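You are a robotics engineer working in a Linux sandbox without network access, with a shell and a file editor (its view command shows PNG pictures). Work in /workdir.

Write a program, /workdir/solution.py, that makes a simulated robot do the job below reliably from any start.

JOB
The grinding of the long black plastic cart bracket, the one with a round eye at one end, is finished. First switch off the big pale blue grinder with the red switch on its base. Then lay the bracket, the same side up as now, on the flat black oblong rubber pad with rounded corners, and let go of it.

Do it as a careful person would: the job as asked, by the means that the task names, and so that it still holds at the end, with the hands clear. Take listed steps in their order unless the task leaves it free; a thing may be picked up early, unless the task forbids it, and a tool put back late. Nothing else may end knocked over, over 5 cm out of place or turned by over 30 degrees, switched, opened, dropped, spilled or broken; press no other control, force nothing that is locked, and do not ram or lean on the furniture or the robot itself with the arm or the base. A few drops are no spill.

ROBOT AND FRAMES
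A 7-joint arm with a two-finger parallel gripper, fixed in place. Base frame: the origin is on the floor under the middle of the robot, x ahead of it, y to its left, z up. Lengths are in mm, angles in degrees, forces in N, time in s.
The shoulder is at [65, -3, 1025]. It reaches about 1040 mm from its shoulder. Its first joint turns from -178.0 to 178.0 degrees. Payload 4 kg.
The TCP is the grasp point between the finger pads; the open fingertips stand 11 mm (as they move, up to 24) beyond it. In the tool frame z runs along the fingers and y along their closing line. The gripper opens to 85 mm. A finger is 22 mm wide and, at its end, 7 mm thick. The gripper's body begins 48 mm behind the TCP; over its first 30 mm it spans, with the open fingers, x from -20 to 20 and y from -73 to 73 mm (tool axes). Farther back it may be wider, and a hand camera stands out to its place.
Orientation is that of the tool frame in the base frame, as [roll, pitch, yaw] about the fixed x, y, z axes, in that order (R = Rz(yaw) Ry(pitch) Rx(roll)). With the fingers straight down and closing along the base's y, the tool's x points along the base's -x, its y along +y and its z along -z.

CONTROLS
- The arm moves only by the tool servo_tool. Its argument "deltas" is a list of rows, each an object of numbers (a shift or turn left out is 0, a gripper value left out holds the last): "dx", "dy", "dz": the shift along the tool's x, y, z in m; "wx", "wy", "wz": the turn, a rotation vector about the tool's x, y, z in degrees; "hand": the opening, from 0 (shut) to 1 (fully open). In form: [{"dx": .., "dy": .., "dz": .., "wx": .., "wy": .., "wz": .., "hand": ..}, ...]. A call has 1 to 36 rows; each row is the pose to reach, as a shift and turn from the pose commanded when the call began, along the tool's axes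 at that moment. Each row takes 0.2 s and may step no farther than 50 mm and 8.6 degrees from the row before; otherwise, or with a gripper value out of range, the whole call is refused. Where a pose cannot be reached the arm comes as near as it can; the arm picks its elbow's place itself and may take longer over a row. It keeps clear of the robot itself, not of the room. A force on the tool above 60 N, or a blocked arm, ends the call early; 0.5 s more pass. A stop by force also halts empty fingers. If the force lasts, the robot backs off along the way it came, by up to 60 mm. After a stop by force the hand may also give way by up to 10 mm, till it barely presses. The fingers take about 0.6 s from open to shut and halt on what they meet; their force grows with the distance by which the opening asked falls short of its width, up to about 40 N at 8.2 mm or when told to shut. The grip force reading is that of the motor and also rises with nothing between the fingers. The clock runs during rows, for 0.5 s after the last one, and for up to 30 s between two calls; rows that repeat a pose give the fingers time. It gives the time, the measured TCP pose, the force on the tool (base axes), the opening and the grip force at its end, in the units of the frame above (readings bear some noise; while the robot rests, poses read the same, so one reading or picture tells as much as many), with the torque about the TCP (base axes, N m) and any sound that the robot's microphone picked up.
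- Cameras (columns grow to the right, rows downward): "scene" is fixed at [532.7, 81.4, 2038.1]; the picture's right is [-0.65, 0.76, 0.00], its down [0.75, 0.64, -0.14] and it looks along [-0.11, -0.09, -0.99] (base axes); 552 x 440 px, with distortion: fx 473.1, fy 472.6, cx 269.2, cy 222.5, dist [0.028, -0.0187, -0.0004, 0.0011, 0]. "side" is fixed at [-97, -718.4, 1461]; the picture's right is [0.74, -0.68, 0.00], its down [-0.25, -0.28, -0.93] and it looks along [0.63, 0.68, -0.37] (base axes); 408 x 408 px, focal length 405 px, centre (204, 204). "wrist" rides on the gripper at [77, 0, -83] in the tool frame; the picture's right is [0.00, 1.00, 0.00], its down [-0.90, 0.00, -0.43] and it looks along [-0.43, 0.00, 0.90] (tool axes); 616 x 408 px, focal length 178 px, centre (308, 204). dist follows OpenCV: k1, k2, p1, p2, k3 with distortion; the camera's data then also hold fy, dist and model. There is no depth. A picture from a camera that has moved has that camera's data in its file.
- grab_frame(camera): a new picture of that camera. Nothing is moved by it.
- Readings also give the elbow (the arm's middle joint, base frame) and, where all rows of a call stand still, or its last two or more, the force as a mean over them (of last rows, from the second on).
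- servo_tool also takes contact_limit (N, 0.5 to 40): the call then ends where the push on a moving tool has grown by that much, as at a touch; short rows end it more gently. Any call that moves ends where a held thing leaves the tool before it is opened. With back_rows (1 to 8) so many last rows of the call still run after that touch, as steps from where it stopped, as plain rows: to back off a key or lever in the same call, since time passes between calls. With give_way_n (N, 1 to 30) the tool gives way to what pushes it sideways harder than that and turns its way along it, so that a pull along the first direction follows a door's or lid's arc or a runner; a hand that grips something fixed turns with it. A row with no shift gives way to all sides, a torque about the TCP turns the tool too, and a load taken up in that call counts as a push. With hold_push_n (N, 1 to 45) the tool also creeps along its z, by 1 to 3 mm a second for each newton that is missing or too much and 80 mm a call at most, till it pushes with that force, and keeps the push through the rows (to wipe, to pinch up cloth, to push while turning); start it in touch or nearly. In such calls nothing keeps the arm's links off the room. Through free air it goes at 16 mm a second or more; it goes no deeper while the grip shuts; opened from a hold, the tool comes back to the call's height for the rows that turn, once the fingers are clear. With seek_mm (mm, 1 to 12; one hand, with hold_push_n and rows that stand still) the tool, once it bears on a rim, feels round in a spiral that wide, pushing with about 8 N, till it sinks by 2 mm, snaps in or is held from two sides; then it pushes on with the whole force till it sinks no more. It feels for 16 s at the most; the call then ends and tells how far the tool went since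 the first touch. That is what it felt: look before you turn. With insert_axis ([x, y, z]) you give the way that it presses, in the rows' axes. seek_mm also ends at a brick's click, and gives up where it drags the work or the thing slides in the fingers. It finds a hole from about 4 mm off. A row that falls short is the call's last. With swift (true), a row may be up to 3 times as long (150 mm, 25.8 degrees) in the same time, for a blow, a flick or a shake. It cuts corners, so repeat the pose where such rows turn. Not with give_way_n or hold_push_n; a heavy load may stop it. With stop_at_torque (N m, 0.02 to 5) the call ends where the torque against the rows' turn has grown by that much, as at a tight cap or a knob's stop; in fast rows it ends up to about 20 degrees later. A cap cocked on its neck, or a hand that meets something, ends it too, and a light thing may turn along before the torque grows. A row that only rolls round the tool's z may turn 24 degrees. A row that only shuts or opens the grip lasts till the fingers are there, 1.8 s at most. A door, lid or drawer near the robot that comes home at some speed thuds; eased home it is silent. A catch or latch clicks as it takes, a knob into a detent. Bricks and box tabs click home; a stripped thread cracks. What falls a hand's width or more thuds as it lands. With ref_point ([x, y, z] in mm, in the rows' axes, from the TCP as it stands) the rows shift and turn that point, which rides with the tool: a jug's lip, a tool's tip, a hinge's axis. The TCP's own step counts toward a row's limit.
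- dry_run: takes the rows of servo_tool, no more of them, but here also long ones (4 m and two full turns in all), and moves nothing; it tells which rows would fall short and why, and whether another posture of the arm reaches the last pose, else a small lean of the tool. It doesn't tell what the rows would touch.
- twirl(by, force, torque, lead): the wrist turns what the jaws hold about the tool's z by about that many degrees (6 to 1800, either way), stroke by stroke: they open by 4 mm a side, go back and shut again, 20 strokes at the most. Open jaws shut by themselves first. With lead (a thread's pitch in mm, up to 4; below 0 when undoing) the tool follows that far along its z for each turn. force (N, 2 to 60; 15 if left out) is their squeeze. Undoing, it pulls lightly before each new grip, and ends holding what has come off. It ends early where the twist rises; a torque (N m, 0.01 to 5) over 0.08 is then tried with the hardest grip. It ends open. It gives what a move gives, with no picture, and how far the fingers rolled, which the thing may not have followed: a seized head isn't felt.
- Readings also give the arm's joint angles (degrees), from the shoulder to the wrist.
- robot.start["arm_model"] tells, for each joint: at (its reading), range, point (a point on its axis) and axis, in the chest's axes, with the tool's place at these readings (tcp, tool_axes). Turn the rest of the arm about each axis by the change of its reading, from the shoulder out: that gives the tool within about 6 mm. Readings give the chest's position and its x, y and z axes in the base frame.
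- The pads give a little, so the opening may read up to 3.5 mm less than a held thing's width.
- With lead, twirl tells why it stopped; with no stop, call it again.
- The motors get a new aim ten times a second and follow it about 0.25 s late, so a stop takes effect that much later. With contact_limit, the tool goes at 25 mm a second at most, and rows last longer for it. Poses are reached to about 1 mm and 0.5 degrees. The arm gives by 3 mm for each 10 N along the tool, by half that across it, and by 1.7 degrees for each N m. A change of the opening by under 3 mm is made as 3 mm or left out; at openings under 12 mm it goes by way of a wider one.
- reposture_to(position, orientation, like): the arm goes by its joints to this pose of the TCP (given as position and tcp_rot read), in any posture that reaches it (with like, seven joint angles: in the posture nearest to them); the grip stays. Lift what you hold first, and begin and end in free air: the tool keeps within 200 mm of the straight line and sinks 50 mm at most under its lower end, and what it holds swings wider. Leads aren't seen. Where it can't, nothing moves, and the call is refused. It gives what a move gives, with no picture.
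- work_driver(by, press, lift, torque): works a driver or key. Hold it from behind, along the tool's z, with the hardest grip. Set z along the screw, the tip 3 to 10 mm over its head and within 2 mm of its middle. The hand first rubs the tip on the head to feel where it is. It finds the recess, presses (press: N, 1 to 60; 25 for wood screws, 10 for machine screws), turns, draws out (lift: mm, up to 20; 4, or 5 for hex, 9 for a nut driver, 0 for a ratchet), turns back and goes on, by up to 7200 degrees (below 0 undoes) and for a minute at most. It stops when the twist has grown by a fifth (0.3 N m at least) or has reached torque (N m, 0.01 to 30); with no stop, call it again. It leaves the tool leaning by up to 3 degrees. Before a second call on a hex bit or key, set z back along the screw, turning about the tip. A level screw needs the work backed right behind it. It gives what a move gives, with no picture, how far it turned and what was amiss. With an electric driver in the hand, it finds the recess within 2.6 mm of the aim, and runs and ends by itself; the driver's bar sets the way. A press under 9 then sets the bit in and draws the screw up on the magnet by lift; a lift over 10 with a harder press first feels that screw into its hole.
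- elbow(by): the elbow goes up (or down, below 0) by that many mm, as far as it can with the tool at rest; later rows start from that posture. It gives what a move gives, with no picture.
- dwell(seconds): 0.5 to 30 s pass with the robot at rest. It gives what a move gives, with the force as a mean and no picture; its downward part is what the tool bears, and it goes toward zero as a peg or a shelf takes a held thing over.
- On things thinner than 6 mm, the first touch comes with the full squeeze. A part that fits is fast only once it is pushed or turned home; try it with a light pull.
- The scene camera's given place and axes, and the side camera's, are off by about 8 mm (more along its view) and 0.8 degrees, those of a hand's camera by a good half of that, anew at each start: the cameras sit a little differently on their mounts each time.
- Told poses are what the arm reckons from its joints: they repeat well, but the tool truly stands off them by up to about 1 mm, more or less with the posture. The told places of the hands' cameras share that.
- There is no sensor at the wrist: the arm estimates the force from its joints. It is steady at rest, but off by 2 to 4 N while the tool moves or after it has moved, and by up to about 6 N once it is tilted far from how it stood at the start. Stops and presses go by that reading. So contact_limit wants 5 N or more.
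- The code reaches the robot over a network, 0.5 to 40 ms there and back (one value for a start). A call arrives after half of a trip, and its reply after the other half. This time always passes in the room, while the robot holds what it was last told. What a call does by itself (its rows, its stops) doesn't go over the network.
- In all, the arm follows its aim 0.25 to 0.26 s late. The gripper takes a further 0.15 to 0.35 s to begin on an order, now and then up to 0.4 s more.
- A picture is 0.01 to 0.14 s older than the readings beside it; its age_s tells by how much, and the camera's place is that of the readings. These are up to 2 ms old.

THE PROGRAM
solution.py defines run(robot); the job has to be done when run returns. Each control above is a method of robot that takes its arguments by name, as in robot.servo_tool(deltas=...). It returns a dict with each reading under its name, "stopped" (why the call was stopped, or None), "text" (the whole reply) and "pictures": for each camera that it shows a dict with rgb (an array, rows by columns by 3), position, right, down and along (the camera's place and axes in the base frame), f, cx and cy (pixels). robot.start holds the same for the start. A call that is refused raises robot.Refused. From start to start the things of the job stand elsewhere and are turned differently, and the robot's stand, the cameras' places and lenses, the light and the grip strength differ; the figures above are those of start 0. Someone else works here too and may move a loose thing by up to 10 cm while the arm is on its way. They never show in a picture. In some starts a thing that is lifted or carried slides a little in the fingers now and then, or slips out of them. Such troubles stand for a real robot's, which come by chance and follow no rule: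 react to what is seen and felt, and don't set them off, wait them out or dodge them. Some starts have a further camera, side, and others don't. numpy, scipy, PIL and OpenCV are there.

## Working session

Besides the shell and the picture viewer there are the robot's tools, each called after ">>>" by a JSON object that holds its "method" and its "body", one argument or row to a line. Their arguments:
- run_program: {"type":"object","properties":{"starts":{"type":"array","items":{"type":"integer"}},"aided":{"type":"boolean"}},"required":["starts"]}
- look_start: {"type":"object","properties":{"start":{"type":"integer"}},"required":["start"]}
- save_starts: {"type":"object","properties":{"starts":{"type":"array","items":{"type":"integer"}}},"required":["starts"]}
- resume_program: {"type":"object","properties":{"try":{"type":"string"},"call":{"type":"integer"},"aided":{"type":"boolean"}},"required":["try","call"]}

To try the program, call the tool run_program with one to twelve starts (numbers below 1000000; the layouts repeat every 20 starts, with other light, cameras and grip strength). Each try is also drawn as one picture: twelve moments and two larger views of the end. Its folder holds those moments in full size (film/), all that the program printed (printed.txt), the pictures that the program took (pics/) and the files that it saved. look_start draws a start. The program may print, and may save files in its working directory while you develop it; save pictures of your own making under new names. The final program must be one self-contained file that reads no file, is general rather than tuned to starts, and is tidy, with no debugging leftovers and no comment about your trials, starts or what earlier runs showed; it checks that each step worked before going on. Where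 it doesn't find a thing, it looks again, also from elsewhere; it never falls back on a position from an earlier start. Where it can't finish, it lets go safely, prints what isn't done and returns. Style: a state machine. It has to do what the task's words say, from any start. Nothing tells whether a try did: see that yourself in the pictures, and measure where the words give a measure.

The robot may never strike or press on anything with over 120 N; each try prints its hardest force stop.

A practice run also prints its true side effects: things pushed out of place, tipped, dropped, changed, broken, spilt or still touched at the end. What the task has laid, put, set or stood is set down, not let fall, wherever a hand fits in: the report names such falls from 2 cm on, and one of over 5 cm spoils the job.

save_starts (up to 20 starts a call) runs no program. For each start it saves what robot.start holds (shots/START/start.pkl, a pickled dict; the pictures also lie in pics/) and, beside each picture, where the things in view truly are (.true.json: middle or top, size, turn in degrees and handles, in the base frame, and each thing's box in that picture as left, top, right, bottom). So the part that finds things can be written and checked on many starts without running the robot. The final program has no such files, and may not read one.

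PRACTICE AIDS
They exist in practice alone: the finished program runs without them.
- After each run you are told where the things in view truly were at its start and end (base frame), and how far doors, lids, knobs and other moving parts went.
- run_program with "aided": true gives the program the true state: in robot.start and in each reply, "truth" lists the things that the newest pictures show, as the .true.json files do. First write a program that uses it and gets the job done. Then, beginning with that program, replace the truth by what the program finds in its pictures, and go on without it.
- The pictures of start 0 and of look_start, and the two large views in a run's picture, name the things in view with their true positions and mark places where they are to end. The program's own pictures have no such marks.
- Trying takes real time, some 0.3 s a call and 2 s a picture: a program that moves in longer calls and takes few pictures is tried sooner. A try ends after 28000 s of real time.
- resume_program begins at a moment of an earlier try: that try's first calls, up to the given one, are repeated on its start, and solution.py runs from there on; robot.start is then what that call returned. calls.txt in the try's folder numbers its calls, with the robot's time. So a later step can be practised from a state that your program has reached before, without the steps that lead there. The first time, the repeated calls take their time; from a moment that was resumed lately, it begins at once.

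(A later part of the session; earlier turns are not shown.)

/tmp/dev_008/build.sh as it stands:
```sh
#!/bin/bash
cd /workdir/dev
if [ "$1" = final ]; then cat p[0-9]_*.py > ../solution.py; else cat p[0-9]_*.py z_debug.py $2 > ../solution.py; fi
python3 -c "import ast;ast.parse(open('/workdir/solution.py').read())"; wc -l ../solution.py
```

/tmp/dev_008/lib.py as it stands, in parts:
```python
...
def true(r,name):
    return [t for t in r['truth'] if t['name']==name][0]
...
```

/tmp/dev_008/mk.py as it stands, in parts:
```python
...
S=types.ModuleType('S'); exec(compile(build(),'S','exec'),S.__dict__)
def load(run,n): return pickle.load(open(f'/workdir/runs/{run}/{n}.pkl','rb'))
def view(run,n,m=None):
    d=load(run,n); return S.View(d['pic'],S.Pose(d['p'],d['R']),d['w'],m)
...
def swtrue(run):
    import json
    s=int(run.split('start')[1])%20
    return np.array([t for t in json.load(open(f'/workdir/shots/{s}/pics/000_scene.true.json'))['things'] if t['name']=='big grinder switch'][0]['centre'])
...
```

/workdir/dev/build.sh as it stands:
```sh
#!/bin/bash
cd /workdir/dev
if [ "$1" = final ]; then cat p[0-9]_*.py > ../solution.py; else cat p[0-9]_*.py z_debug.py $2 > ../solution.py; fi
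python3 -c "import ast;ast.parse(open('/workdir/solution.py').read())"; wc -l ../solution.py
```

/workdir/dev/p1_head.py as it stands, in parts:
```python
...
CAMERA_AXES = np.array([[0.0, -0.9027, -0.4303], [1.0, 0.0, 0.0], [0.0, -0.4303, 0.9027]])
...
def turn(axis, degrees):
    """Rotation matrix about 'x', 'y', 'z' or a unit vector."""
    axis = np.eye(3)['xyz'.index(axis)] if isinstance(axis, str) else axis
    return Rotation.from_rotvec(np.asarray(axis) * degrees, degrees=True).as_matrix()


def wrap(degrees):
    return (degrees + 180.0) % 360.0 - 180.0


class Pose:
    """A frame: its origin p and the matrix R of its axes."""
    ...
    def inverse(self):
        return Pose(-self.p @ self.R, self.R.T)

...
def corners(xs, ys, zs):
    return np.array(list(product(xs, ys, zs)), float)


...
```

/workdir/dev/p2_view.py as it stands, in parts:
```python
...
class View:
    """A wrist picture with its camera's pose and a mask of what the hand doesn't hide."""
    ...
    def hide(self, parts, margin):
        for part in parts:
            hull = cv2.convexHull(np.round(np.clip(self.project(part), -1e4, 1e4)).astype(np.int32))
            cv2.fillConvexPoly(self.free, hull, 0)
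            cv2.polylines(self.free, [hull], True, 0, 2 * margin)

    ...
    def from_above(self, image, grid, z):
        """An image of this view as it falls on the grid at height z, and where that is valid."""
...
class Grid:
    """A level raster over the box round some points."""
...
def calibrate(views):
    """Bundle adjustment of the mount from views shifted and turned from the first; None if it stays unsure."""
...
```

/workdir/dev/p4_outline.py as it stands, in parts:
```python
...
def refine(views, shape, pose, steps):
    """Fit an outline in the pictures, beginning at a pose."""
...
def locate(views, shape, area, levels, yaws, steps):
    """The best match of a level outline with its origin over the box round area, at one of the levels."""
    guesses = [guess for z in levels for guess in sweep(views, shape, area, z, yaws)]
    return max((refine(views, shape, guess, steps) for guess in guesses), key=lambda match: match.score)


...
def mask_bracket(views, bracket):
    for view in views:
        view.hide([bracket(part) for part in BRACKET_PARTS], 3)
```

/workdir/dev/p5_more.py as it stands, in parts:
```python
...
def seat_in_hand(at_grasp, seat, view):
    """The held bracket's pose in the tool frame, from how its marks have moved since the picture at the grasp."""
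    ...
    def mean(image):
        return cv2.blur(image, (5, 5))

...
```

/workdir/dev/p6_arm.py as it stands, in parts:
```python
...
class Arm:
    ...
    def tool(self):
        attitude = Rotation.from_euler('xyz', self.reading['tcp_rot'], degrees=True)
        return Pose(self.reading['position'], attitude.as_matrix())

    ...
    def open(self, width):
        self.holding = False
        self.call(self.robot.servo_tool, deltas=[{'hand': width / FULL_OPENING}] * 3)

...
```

View /tmp/m1.png

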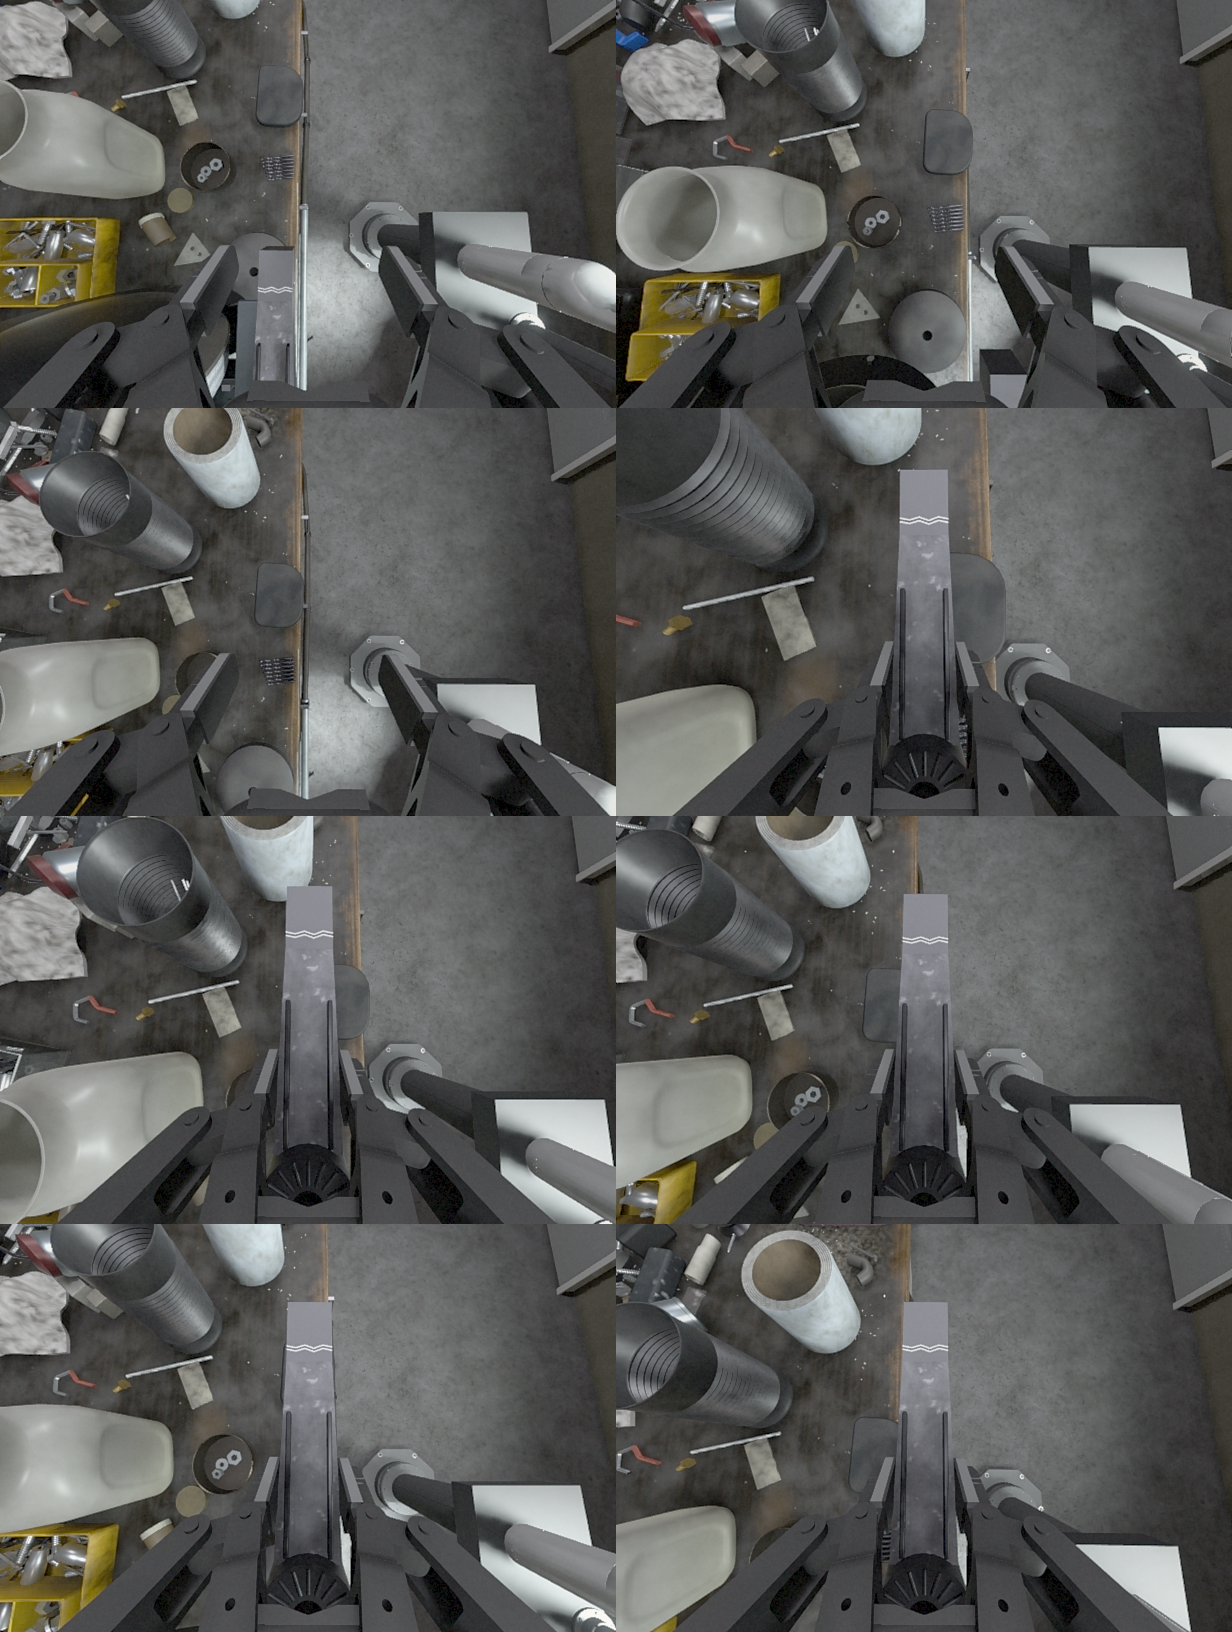

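```bash
cd /workdir/dev && cp ../solution.py /workdir/dev/final_v1.txt && ./build.sh && cat lg.py sm.py | head -60; ls ../runs
```

```text
1048 ../solution.py
import sys,re
for run in sys.argv[2:]:
    print('==',run); on=False
    for l in open(f'/workdir/runs/{run}/log.txt'):
        if l.startswith('# '+sys.argv[1]): on=True
        if not on: continue
        if l[0]=='#': print(l.strip()[:130]); continue
        g=re.match(r'(\S+) (\[.*?\]) (\[.*?\]) (\[.*?\]) (\[.*?\]) (\S+) (\S+) (\[.*?\]) (.*)',l)
        print(g[1],g[2],g[4],g[6],g[7],g[9][:220].replace('None[]',''))
import sys,re,glob
for run in sorted(glob.glob(f'/workdir/runs/{sys.argv[1]}_start*')):
    L=open(run+'/log.txt').read().split('\n'); out=[]
    for l in L:
        if l.startswith('# STATE'): out.append(l[8:].replace('find_','f_').replace('_switch','')[:9])
        elif re.match('# (locate|refine)',l): out.append(l.split()[2][0]+l.split()[3][1:])
        elif l.startswith('# seat'): out.append('s'+l.split()[2][1:]+'/'+l.split()[-1])
        elif l.startswith('# place') and out[-1][0]=='p': out.append('y%d c%s'%(float(l.split()[-5])-90,l.split()[-1]))
        elif l.startswith('# switch_sized'): out.append(str(re.findall(r'\], (\d+)\)',l)))
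        elif l.startswith('# calibrate None'): out.append('CALNONE')
        elif 'out of reach' in l: out.append('REACH')
        elif 'thud' in l: out.append('THUD')
    J=[eval(re.findall(r'\[[^\]]*\]',l)[4]) for l in L if l[:1].isdigit()][2:]
    import numpy as np; J=np.array(J)
    print(run.split('/')[-1],' '.join(out).replace("'",''),'| j2',J[:,1].min(),'j4',J[:,3].min(),J[:,3].max(),'j6',abs(J[:,5]).max(),'j7',J[:,6].min(),J[:,6].max())
002_start0
003_start0
003_start9
004_start1
005_start10
005_start2
005_start3
005_start4
005_start5
005_start6
005_start7
005_start8
006_start12
006_start16
006_start5
006_start6
007_start12
007_start5
008_start11
008_start12
008_start13
008_start14
008_start15
008_start16
009_start25
009_start28
009_start29
009_start31
009_start35
009_start37
009_start38
009_start39
010_start0
010_start1
010_start12
010_start6
011_start1
012_start1
013_start1
014_start1040
014_start123452
014_start2201
014_start250013
014_start30362
014_start4483
014_start55504
014_start600074
014_start646
014_start77727
014_start8890
014_start987656
015_start0
015_start1
015_start12
015_start19
015_start7
016_start104347
016_start215468
016_start3100
016_start326589
016_start437610
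016_start4721
016_start548731
016_start5842
016_start6963
016_start71084
016_start82105
016_start93226
017_start13236
017_start24357
017_start35478
017_start46599
017_start57606
017_start659852
017_start68705
017_start760973
017_start79808
017_start871094
017_start90919
017_start982115
```

>>> {"method": "run_program", "body": {
  "starts": [46599]
}}

```text
start 46599: the program ran to its end; ended at 160 s after 121 calls; force stops 0; side effects: none; picture: runs/018_start46599/film.png
truly, at the start (base frame, mm): big grinder switch middle [573.0, 225.0, 952.0], turned to 25.0 degrees (shut -25.0, open 25.0); cracked cart bracket middle [525.0, 21.0, 1053.0], turned -90.0 degrees; rubber pad middle [551.0, -334.0, 908.0], turned -180.0 degrees; big grinder right eye shield middle [661.0, 20.0, 1199.0], turned to 160.0 degrees (shut -48.0, open 160.0); coarse grinding wheel middle [670.0, 20.0, 1062.0], turned to 131958.0 degrees (shut 0.0, open 360.0); drill bit middle [548.0, -181.0, 902.0], turned 6.0 degrees; drill bit middle [550.0, -187.0, 902.0], turned 6.0 degrees; drill bit middle [551.0, -194.0, 902.0], turned 6.0 degrees; drill bit middle [552.0, -200.0, 902.0], turned 6.0 degrees; drill bit middle [553.0, -207.0, 902.0], turned 6.0 degrees; drill bit middle [554.0, -214.0, 902.0], turned 6.0 degrees; drill bit middle [556.0, -220.0, 902.0], turned 6.0 degrees; backing pad middle [585.0, -21.0, 912.0], turned -90.0 degrees; hex nut middle [661.0, -202.0, 909.0], turned 17.0 degrees
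truly, at the end (base frame, mm): big grinder switch middle [573.0, 225.0, 942.0], turned to -24.9 degrees (shut -25.0, open 25.0); cracked cart bracket middle [551.0, -337.0, 935.0], turned -90.0 degrees; rubber pad middle [551.0, -334.0, 908.0], turned 180.0 degrees; wide tape roll middle [651.0, -557.0, 946.0], turned -90.0 degrees; tin can middle [749.0, -424.0, 967.0], turned -90.0 degrees; welding rod stub middle [759.0, -423.0, 942.0], turned -85.0 degrees; bent steel pipe middle [595.0, -651.0, 909.0], turned -90.0 degrees; drill bit middle [556.0, -220.0, 902.0], turned 6.0 degrees; steel shim middle [736.0, -320.0, 901.0], turned -66.0 degrees; drill bit middle [554.0, -214.0, 902.0], turned 6.0 degrees; drill bit middle [553.0, -207.0, 902.0], turned 6.0 degrees; drill bit middle [552.0, -200.0, 902.0], turned 6.0 degrees; white filler rod middle [780.0, -350.0, 904.0], turned 13.0 degrees; drill bit middle [551.0, -194.0, 902.0], turned 6.0 degrees; drill bit middle [550.0, -187.0, 902.0], turned 6.0 degrees; hex nut middle [661.0, -202.0, 909.0], turned 17.0 degrees
truly, parts that move: big grinder switch turns from -25 (shut) to 25 (open) degrees: 25 at the start, -24.9 to 25 on the way, -24.9 at the end; big grinder right eye shield turns from -48 (shut) to 160 (open) degrees: 160 at the start, 160 to 160 on the way, 160 at the end; coarse grinding wheel turns from 0 (shut) to 360 (open) degrees: 131958 at the start, 131958 to 1.34175e+06 on the way, 1.34175e+06 at the end; big grinder left eye shield turns from -48 (shut) to 160 (open) degrees: -48 at the start, -48 to -48 on the way, -48 at the end; fine grinding wheel turns from 0 (shut) to 360 (open) degrees: 520594 at the start, 520594 to 1.06307e+06 on the way, 1.06307e+06 at the end; small grinder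 right eye shield turns from -48 (shut) to 160 (open) degrees: 160 at the start, 160 to 160 on the way, 160 at the end; small grinding wheel turns from 0 (shut) to 360 (open) degrees: 0 at the start, 0 to 0 on the way, 0 at the end
follow_pad: the pad was not found again
find_pad: the pad was not found
Not done: the bracket is not laid on the pad.
```

```bash
cd /workdir/dev && grep '^#' ../runs/018_start46599/log.txt | sed -n '/STATE find_pad/,$p' | cut -c1-130; python3 sm.py 014 | sed 's/.*f_pad//' | cut -c1-170; python3 sm.py 009 | sed 's/.*f_pad//' | cut -c1-170; python3 sm.py 008 | sed 's/.*f_pad//' | cut -c1-170; cat t22.py; cat t21.py
```

```text
# STATE find_pad
# view 11 []
# view 12 []
# view 13 []
# view 14 []
# view 15 []
# view 16 []
# locate pad 0.65 [550.4, -331.5, 914.0] yaw 177.4 tilt 0.0
# STATE find_bracket
# view 17 []
# view 18 []
# locate bracket 0.87 [525.1, 21.9, 1032.6] yaw 90.2 tilt 0.0
# STATE grasp
# view 19 []
# refine bracket 0.90 [525.1, 21.0, 1032.6] yaw 90.3 tilt 0.0
# view 20 []
# refine bracket 0.81 [526.2, 21.1, 1032.6] yaw 89.9 tilt 0.0
# place [550.4, -336.5, 914.0] yaw 90.0 tilt 0.0 crowd 0.0
# STATE lift
# STATE aim
# view 21 []
# seat_in_hand 0.88 [0.1, 0.1, -0.2] yaw 0.1 tilt 0.4
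# refine pad 0.36 [552.3, -332.4, 914.0] yaw -172.5 tilt 0.0
# place [550.4, -336.5, 914.0] yaw 90.0 tilt 0.0 crowd 0.0
# STATE follow_pad
# view 22 []
# seat_in_hand 0.86 [-0.2, 0.1, 0.0] yaw -0.1 tilt 0.3
# view 23 []
# seat_in_hand 0.87 [0.1, 0.1, -0.2] yaw 0.0 tilt 0.2
# locate pad 0.42 [482.9, -423.6, 914.0] yaw 176.3 tilt 0.0
# view 24 []
# seat_in_hand 0.88 [0.2, 0.1, -0.2] yaw 0.1 tilt 0.3
# view 25 []
# seat_in_hand 0.88 [-0.0, 0.1, -0.1] yaw -0.0 tilt 0.2
# locate pad 0.42 [552.3, -331.8, 914.0] yaw 178.1 tilt 0.0
# STATE put_aside
# STATE find_bracket
# view 26 []
# view 27 []
# locate bracket 0.52 [510.7, 113.2, 1035.2] yaw 90.5 tilt 0.0
# view 28 []
# view 29 []
# locate bracket 0.60 [494.0, 79.7, 1036.9] yaw 89.8 tilt 0.0
# STATE search_bench
# view 30 []
# view 31 []
# view 32 []
# view 33 []
# view 34 []
# view 35 []
# locate bracket 0.88 [550.9, -336.3, 915.8] yaw 89.9 tilt 1.0
# refine other 0.90 [549.7, -336.3, 915.8] yaw 89.9 tilt 1.0
# STATE find_pad
# view 36 []
# view 37 []
# view 38 []
# view 39 []
# view 40 []
# view 41 []
# locate pad 0.43 [634.9, -551.7, 916.7] yaw 164.7 tilt 0.0
# view 42 []
# view 43 []
# view 44 []
# view 45 []
# locate pad 0.31 [866.8, -190.0, 914.5] yaw -170.0 tilt 0.0
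# STATE give_up
 p.86 f_bracket b.88 grasp b.89 b.86 lift aim s.81/1.4 p.89 y0 c0.0 set_down s.83/1.6 check_res b.92 p.90 | j2 -19.0 j4 21.7 125.9 j6 109.4 j7 -122.4 138.0
 p.88 f_bracket b.90 grasp b.90 b.91 lift aim s.94/1.3 p.89 y0 c0.0 set_down s.95/0.7 check_res b.92 p.90 | j2 -19.1 j4 29.5 135.3 j6 109.2 j7 -141.4 125.5
 p.92 f_bracket b.90 grasp b.86 b.85 lift aim s.91/1.0 p.89 y0 c0.0 set_down s.92/1.0 check_res b.90 p.91 | j2 -18.5 j4 55.5 135.2 j6 112.9 j7 -150.7 120.9
 p.92 f_bracket b.91 grasp b.92 b.86 lift aim s.90/2.2 p.83 y0 c0.0 set_down s.92/0.6 check_res b.93 p.93 | j2 -18.9 j4 48.2 140.1 j6 108.8 j7 -144.5 121.0
 p.93 f_bracket b.93 grasp b.92 b.90 lift aim s.94/0.7 p.84 y0 c0.0 set_down s.94/0.7 check_res b.93 p.94 | j2 -18.7 j4 31.4 135.5 j6 109.7 j7 -141.8 125.0
 p.95 f_bracket b.90 grasp b.90 b.91 lift aim s.82/6.6 p.87 y0 c0.0 set_down s.87/5.3 check_res b.91 p.95 | j2 -19.2 j4 23.1 124.2 j6 109.5 j7 -123.1 121.5
 p.96 f_bracket b.90 grasp b.93 b.91 lift aim s.95/1.0 p.90 y0 c0.0 set_down s.96/0.5 check_res b.92 p.97 | j2 -19.3 j4 48.4 140.3 j6 108.4 j7 -144.7 121.8
 p.85 f_bracket b.90 grasp b.92 b.79 lift aim s.93/0.2 p.71 y0 c0.0 set_down s.92/0.0 check_res b.92 p.92 | j2 -18.7 j4 40.9 130.8 j6 111.3 j7 -141.8 121.1
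 p.95 f_bracket b.90 grasp b.90 b.83 lift aim s.56/0.3 p.82 y-15 c0.1 set_down s.54/0.0 follow_pa s.51/1.6 s.58/2.2 p.90 aim s.64/0.7 p.83 y-15 c0.1 set_down s.64/1.3 fol
 p.95 f_bracket b.92 grasp b.93 b.87 lift aim s.94/0.3 p.97 y-10 c0.0 set_down s.95/0.0 check_res b.91 p.97 | j2 -18.8 j4 20.1 130.2 j6 106.3 j7 -127.8 132.9
 p.96 f_bracket b.93 grasp b.92 b.92 lift aim s.90/0.2 p.96 y-10 c0.0 set_down s.91/0.1 check_res b.93 p.96 | j2 -19.0 j4 40.5 129.4 j6 113.4 j7 -144.8 121.4
 p.93 f_bracket b.90 grasp b.90 b.87 lift aim s.93/0.4 p.96 y-20 c6.6 set_down s.92/0.7 check_res b.91 p.95 | j2 -18.9 j4 29.2 135.4 j6 109.8 j7 -141.4 125.2
 p.95 f_bracket b.91 grasp b.89 lift aim s.87/1.0 p.96 y-20 c13.1 set_down s.89/1.2 check_res b.94 p.95 | j2 -18.6 j4 19.8 127.3 j6 106.6 j7 -128.3 137.6
 p.91 f_bracket b.92 grasp b.91 lift aim s.90/3.0 p.86 y-20 c1.6 set_down s.90/3.0 check_res b.93 p.88 | j2 -18.8 j4 19.8 136.7 j6 105.6 j7 -136.4 136.0
 p.93 f_bracket b.88 grasp b.86 lift aim s.86/6.1 p.94 y-15 c7.2 set_down s.87/6.2 check_res b.92 p.92 | j2 -18.9 j4 48.0 139.9 j6 108.3 j7 -145.1 121.9
 p.96 f_bracket b.92 grasp b.90 lift aim s.88/3.8 p.82 y-5 c0.0 set_down s.89/1.9 check_res b.93 p.96 | j2 -18.9 j4 30.2 135.4 j6 109.4 j7 -141.2 126.3
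 p.89 f_bracket b.85 grasp b.89 lift aim s.93/0.3 p.86 y0 c0.0 set_down s.94/0.4 check_res b.92 p.89 | j2 -19.1 j4 42.3 131.1 j6 111.3 j7 -136.6 125.2
 p.95 f_bracket b.91 grasp b.88 lift aim s.97/0.5 p.78 y0 c0.0 set_down s.96/0.5 check_res b.94 p.96 | j2 -18.8 j4 30.3 135.3 j6 109.6 j7 -141.3 127.2
 p.94 f_bracket b.91 grasp b.88 lift aim s.83/5.9 p.85 y-5 c0.1 set_down s.84/5.5 check_res b.93 p.96 | j2 -19.0 j4 22.5 126.1 j6 106.2 j7 -128.1 138.3
 p.88 f_bracket b.89 grasp b.92 lift aim s.95/0.3 p.66 y-15 c1.1 set_down s.95/0.3 check_res b.94 p.91 | j2 -19.0 j4 31.6 135.7 j6 109.8 j7 -141.7 124.1
 p.75 f_bracket b.91 grasp b.89 lift aim s.72/0.6 p.65 y0 c0.1 set_down s.77/2.1 check_res b.92 p.81 | j2 -18.6 j4 51.8 138.1 j6 109.7 j7 -141.1 125.6
 p.80 f_bracket b.91 grasp b.89 lift aim s.93/0.4 p.68 y-10 c0.2 set_down s.93/0.2 check_res b.93 p.78 | j2 -19.0 j4 53.1 137.1 j6 109.6 j7 -141.3 122.0
 p.86 f_bracket b.88 grasp b.89 lift aim s.93/0.5 p.85 y0 c0.0 set_down s.93/0.5 check_res b.92 p.82 | j2 -19.0 j4 65.5 142.5 j6 108.3 j7 -145.2 121.8
 p.85 f_bracket b.88 grasp b.88 lift aim s.92/0.6 p.78 y-20 c0.4 set_down s.92/0.4 check_res b.90 p.86 | j2 -18.7 j4 53.7 134.3 j6 111.3 j7 -136.6 147.4
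 p.91 f_bracket b.91 grasp b.91 lift aim s.90/0.3 p.87 y0 c3.0 set_down s.91/0.7 check_res b.94 p.92 | j2 -18.6 j4 56.1 135.4 j6 111.0 j7 -139.5 120.9
 p.93 f_bracket b.90 grasp b.89 lift aim s.91/1.8 p.92 y-15 c10.2 set_down s.89/1.7 check_res b.90 p.93 | j2 -19.1 j4 40.4 136.8 j6 109.6 j7 -141.5 123.0
from mk import *
import re
out=[]
for run in sorted(sum([glob.glob(f'/workdir/runs/{p}_start*') for p in ('008','009','014','015')],[])):
    run=run.split('/')[-1]; L=open(f'/workdir/runs/{run}/log.txt').read(); L=L[L.rindex('# STATE check_result'):]
    V=[view(run,'v%02d'%int(n),load(run,'v%02d'%int(n))['m']) for n in re.findall(r'# view (\d+)',L)]
    g=re.search(r'# locate bracket \S+ (\[.*?\]) yaw (\S+) tilt (\S+)',L); B=S.Pose(eval(g[1]),S.turn('z',float(g[2])))
    p=re.search(r'# locate pad \S+ (\[.*?\])',L)
    out.append((S.refine(V,S.RIBS,B,(0,.5,0,0,0,0)).score,float(g[3]),B.p[2]-eval(p[1])[2],np.hypot(*(B.p-eval(p[1]))[:2])))
out=np.array(out); print('ribs, tilt, dz, dxy: min',out.min(0),'max',out.max(0),'mean',out.mean(0))
from mk import *
# in-hand match on pictures where the fingers were empty or the light differs
run='010_start12'; a=view(run,'v20',load(run,'v20')['m']); seat=a.tool.inverse()*S.Pose([525.4,20.7,1031.2],S.turn('z',89.9))
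print('empty',[round(S.seat_in_hand(a,seat,view(run,'v%02d'%k,load(run,'v20')['m'])).score,2) for k in range(21,27)])
run='014_start646'; a=view(run,'v20',load(run,'v20')['m']); seat=a.tool.inverse()*S.Pose([472.9,21.6,1030.8],S.turn('z',89.6))
for k in range(21,35):
    m=S.seat_in_hand(a,seat,view(run,'v%02d'%k,load(run,'v20')['m'])); d=S.Pose(-S.PINCH)*seat.inverse()*m.pose*S.Pose(S.PINCH); print(k,'%.2f'%m.score,d.p.round(1),'%.1f'%d.tilt,end='; ')
```

```bash
cd /workdir/dev && cat mk.py; cat > t23.py <<'E'
from mk import *
import re, cv2
from PIL import Image
def rows(run, ks, pad):
    out=[];out2=[]
    for k in ks:
        v=view(run,'v%02d'%k,load(run,'v%02d'%k)['m'])
        g=S.Grid(pad.p,70,0.7)
        im,_=v.from_above(v.rgb.astype(np.float32),g,pad.p[2])
        out.append(np.clip(255*(im/255)**0.5*1.8-60,0,255))
        t,_=v.from_above(v.tinted,g,pad.p[2])
        out2.append(np.clip((t-np.median(t))*900+128,0,255)[...,None].repeat(3,2))
    return np.vstack([np.hstack(out),np.hstack(out2)])
a=rows('018_start46599',range(11,17),S.Pose([551,-334,916]))
b=rows('018_start46599',range(21,27),S.Pose([551,-334,916]))
Image.fromarray(np.vstack([a,b]).astype(np.uint8)).save('/tmp/m2.png')
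E
python3 t23.py
```

```text
import sys,os,glob,pickle,types
import numpy as np, cv2
def build():
    return ''.join(open(f).read() for f in sorted(glob.glob('/workdir/dev/p[0-9]_*.py')))
S=types.ModuleType('S'); exec(compile(build(),'S','exec'),S.__dict__)
def load(run,n): return pickle.load(open(f'/workdir/runs/{run}/{n}.pkl','rb'))
def view(run,n,m=None):
    d=load(run,n); return S.View(d['pic'],S.Pose(d['p'],d['R']),d['w'],m)
def mount(run):
    f=f'/workdir/runs/{run}/mount2.pkl'
    if not os.path.exists(f):
        m=S.calibrate([view(run,n) for n in ['c0','c1','c3','c5']])
        if m is None: print('calib fail',run); m=np.load(f'/workdir/runs/{run}/mount.npy')
        pickle.dump(m,open(f,'wb'))
    return pickle.load(open(f,'rb'))
def views(run,names): return [view(run,n,mount(run)) for n in names]
def tr(run,n,name):
    return [t for t in load(run,n)['truth'] if t['name']==name][0]
RUNS=[f'005_start{s}' for s in [2,3,4,5,6,7,8,10]]
def swtrue(run):
    import json
    s=int(run.split('start')[1])%20
    return np.array([t for t in json.load(open(f'/workdir/shots/{s}/pics/000_scene.true.json'))['things'] if t['name']=='big grinder switch'][0]['centre'])
np.set_printoptions(suppress=True,precision=2,linewidth=200)
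```

View /tmp/m2.png

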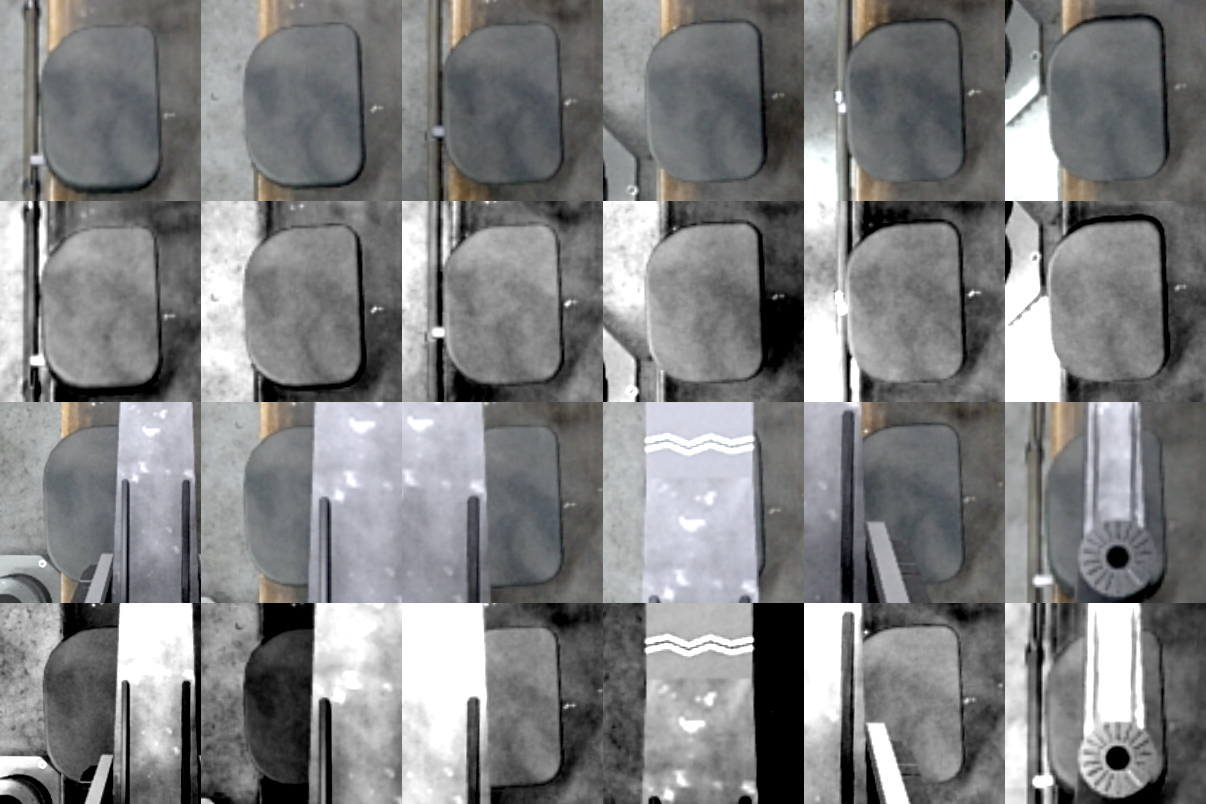

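```bash
cd /workdir/dev && nproc && cat > ds.py <<'E'
# data set of all runs: views by index, true pad
from mk import *
import json, re
from PIL import Image
def truepad(run):
    s=int(run.split('start')[1])%20
    for f in glob.glob(f'/workdir/shots/{s}/pics/000_*.true.json'):
        for t in json.load(open(f))['things']:
            if t['name']=='rubber pad': return S.Pose(np.array(t['centre'])+(0,0,8),S.turn('z',t['yaw']))
def raw(run):
    d=f'/workdir/runs/{run}'
    if os.path.exists(d+'/v00.pkl'): return [pickle.load(open(f,'rb')) for f in sorted(glob.glob(d+'/v??.pkl'))]
    f=d+'/raw.pkl'
    if os.path.exists(f): return pickle.load(open(f,'rb'))
    out=[]
    for k,p in enumerate(sorted(glob.glob(d+'/pics/*_wrist.png'))[1:]):
        pic=json.load(open(p[:-3]+'json')); pic['rgb']=np.array(Image.open(p).convert('RGB'))
        axes=S.Rotation.from_matrix(np.column_stack([pic[k] for k in ('right','down','along')])).as_matrix()
        R=axes@S.CAMERA_AXES.T
        out.append(dict(pic=pic,p=np.array(pic['position'])-R@S.CAMERA_PLACE,R=R,w=56 if k==19 else 34 if k in (20,21,22) else 85,m=None))
    m=S.calibrate([mkv(o) for o in out[3:7]])
    for o in out[7:]: o['m']=m
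    pickle.dump(out,open(f,'wb')); return out
def mkv(d): return S.View(d['pic'],S.Pose(d['p'],d['R']),d['w'],d['m'])
ALL=[r.split('/')[-1] for p in ('008','009','014','016','017','018') for r in sorted(glob.glob(f'/workdir/runs/{p}_start*')) if '017_start46599' not in r]
if __name__=='__main__':
    for run in ALL:
        r=raw(run); d=r[12]
        print(run,len(r),truepad(run).p,round(truepad(run).yaw),(np.array(d['pic']['position'])-d['p'])@d['R'],d['m'])
E
python3 ds.py 2>&1 | cut -c1-150 | awk 'NR%4==1'
```

```text
2
008_start11 23 [ 574. -413.  916.] -74 [ 78.01  -1.15 -83.3 ] [-2.59 -7.01 14.75 -0.29  0.14 -0.2 ]
008_start15 23 [ 616. -281.  916.] -7 [ 78.67  -1.08 -83.43] [ 0.08 -0.3   6.94 -0.67  0.15 -0.5 ]
009_start29 25 [ 562. -403.  916.] 90 [ 78.64   0.3  -83.15] [-2.54  2.87  6.61  0.13 -0.12  0.53]
009_start38 25 [ 630. -396.  916.] 173 [ 78.01   1.6  -83.7 ] [ 1.24 -0.12 -1.6   0.66 -0.21 -0.05]
014_start2201 25 [ 539. -322.  916.] 110 [ 76.31  -0.73 -84.18] [-0.77 -0.03  4.12  0.05 -0.34  0.5 ]
014_start55504 25 [ 515. -329.  916.] 19 [ 77.45   1.1  -83.34] [ 4.52  1.63  1.89  0.14 -0.08  0.13]
014_start8890 25 [ 616. -327.  916.] 110 [ 76.55  -0.79 -83.96] [-0.66 -0.06 -5.81 -0.07  0.24  0.2 ]
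016_start3100 25 [ 611. -372.  916.] -86 [ 77.   0. -84.] [-1.85 -0.28 -5.77 -0.17 -0.55 -0.51]
016_start548731 25 [ 574. -413.  916.] -74 [ 77.  -0. -84.] [-3.3   0.2  -0.62  0.   -0.27  0.57]
016_start82105 25 [ 663. -416.  916.] -98 [ 77.  -0. -84.] [-1.51  1.28  9.54 -0.08 -0.01 -0.56]
017_start35478 25 [ 630. -396.  916.] 173 [ 77.   0. -84.] [ 2.38  0.58  3.55 -0.2  -0.26 -0.58]
017_start760973 25 [ 531. -345.  916.] 157 [ 77.  -0. -84.] [ -2.26  -1.68 -10.98  -0.26  -0.09  -0.07]
017_start982115 25 [ 616. -281.  916.] -7 [ 77.   0. -84.] [-6.36  4.24 -2.93 -0.34  0.29  0.07]
```

```bash
cd /workdir/dev && cat > t24.py <<'E'
from ds import *
from multiprocessing import Pool
cv2.setNumThreads(1)
def es(c):
    def edge_score(slope, normal, signed):
        across = slope[..., 0] * normal[..., 0] + slope[..., 1] * normal[..., 1]
        along = slope[..., 0] * normal[..., 1] - slope[..., 1] * normal[..., 0]
        e = across ** 2 / (across ** 2 + 3 * along ** 2 + 0.005 ** 2)
        return np.where(across > 0, c * e, e) if signed else e
    return edge_score
CS=(-1,0,0.5,0.8)
def one(run):
    r=raw(run); T=truepad(run); sw=swtrue(run); res=[]
    area=sw+S.corners((-70,350),(-850,-280),(S.BENCH_LEVEL+16,))
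    for c in CS:
        S.edge_score=es(c)
        V=[mkv(d) for d in r[11:17]]
        m=S.locate(V,S.PAD,area,area[:1,2],range(0,360,6),S.LEVEL)
        for v in V: v.hide([T(S.corners((-42,42),(-57,57),(0,-16)))],1)
        f=S.locate(V,S.PAD,area,area[:1,2],range(0,360,6),S.LEVEL)
        d=m.pose.p-T.p
        res.append((m.score,f.score,np.hypot(*d[:2]),d[2],S.wrap(m.pose.yaw-T.yaw)))
    return res
if __name__=='__main__':
    with Pool(2) as p: R=np.array(p.map(one,ALL))
    np.save('/tmp/t24.npy',R)
    for i,c in enumerate(CS):
        x=R[:,i]; print('c',c,'true lowest',np.sort(x[:,0])[:5],'false highest',np.sort(x[:,1])[-5:],'dxy max %.1f'%x[:,2].max(),'dz',x[:,3].min().round(1),x[:,3].mean().round(1),x[:,3].max().round(1),'dyaw',np.abs(x[:,4]).max().round(1))
E
export OMP_NUM_THREADS=1; time python3 t24.py
```

```text
c -1 true lowest [0.65 0.74 0.83 0.84 0.84] false highest [0.56 0.57 0.58 0.58 0.59] dxy max 4.5 dz -6.0 -2.4 -0.4 dyaw 4.0
c 0 true lowest [0.76 0.77 0.84 0.85 0.85] false highest [0.57 0.59 0.6  0.6  0.61] dxy max 4.6 dz -5.8 -2.4 -0.2 dyaw 4.0
c 0.5 true lowest [0.79 0.82 0.84 0.85 0.86] false highest [0.59 0.59 0.6  0.61 0.63] dxy max 4.6 dz -5.8 -2.2 -0.0 dyaw 3.7
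c 0.8 true lowest [0.81 0.84 0.85 0.85 0.85] false highest [0.58 0.59 0.59 0.6  0.6 ] dxy max 4.7 dz -5.8 -2.1 0.0 dyaw 3.4
real	4m15.448s
user	6m45.330s
sys	0m27.090s
```

```bash
cd /workdir/dev && sed -i 's/^CS=.*/CS=(1,)/; s#/tmp/t24.npy#/tmp/t24b.npy#' t24.py && cat > t25.py <<'E'
from t24 import *
import re
CS=(-1,0.5,0.8,1)
def one(run):
    r=raw(run); T=truepad(run); sw=swtrue(run); res=[]
    rng=np.random.default_rng(1)
    g=mkv(r[20]); S.edge_score=es(1)
    B=S.refine([mkv(r[19])],S.BRACKET,S.Pose(sw+(-48,-204,80),S.turn('z',90)),S.LEVEL).pose
    B=S.refine([g],S.BRACKET,B,S.IN_PLANE).pose
    seat=g.tool.inverse()*B
    v=mkv(r[21]); seat=S.seat_in_hand(g,seat,v).pose; S.mask_bracket([v],v.tool*seat)
    shifts=[(d*np.array([np.cos(a),np.sin(a),0]),y) for d,a,y in zip(rng.uniform(20,100,30),rng.uniform(0,6.28,30),rng.uniform(-20,20,30))]
    for c in CS:
        S.edge_score=es(c)
        P=S.refine([mkv(d) for d in r[11:17]],S.PAD,T,S.LEVEL).pose
        m=S.refine([v],S.PAD,P,S.IN_PLANE)
        fs=[]
        for sh,y in shifts:
            Q=S.Pose(P.p+sh,S.turn('z',y)@P.R); f=S.refine([v],S.PAD,Q,S.IN_PLANE)
            fs.append(f.score if np.linalg.norm(f.pose.p-Q.p)<7 else 0)
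        res.append([m.score,np.linalg.norm(m.pose.p-P.p)]+fs)
    return res
if __name__=='__main__':
    A=[a for a in ALL if not a.startswith('008')]
    with Pool(2) as p: R=np.array(p.map(one,A))
    np.save('/tmp/t25.npy',R)
    for i,c in enumerate(CS):
        x=R[:,i]; F=x[:,2:].ravel(); print('c',c,'true lowest',np.sort(x[:,0])[:6],'shift max %.1f'%x[:,1].max(),'false highest',np.sort(F)[-6:],'share >.5 %.3f >.55 %.3f >.6 %.3f'%((F>.5).mean(),(F>.55).mean(),(F>.6).mean()))
E
export OMP_NUM_THREADS=1; python3 t24.py; time python3 t25.py
```

```text
c 1 true lowest [0.83 0.85 0.85 0.86 0.86] false highest [0.59 0.59 0.59 0.59 0.61] dxy max 4.7 dz -5.3 -1.8 0.3 dyaw 3.9
c -1 true lowest [0.36 0.62 0.66 0.68 0.72 0.74] shift max 2.9 false highest [0.38 0.39 0.39 0.4  0.4  0.4 ] share >.5 0.000 >.55 0.000 >.6 0.000
c 0.5 true lowest [0.55 0.63 0.66 0.71 0.72 0.74] shift max 2.9 false highest [0.45 0.45 0.47 0.47 0.48 0.53] share >.5 0.001 >.55 0.000 >.6 0.000
c 0.8 true lowest [0.56 0.59 0.65 0.71 0.73 0.74] shift max 3.3 false highest [0.46 0.46 0.49 0.51 0.53 0.56] share >.5 0.002 >.55 0.001 >.6 0.000
c 1 true lowest [0.62 0.67 0.71 0.72 0.74 0.77] shift max 3.3 false highest [0.5  0.5  0.51 0.52 0.53 0.58] share >.5 0.004 >.55 0.001 >.6 0.000
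real	2m15.667s
user	3m32.975s
sys	0m23.155s
```

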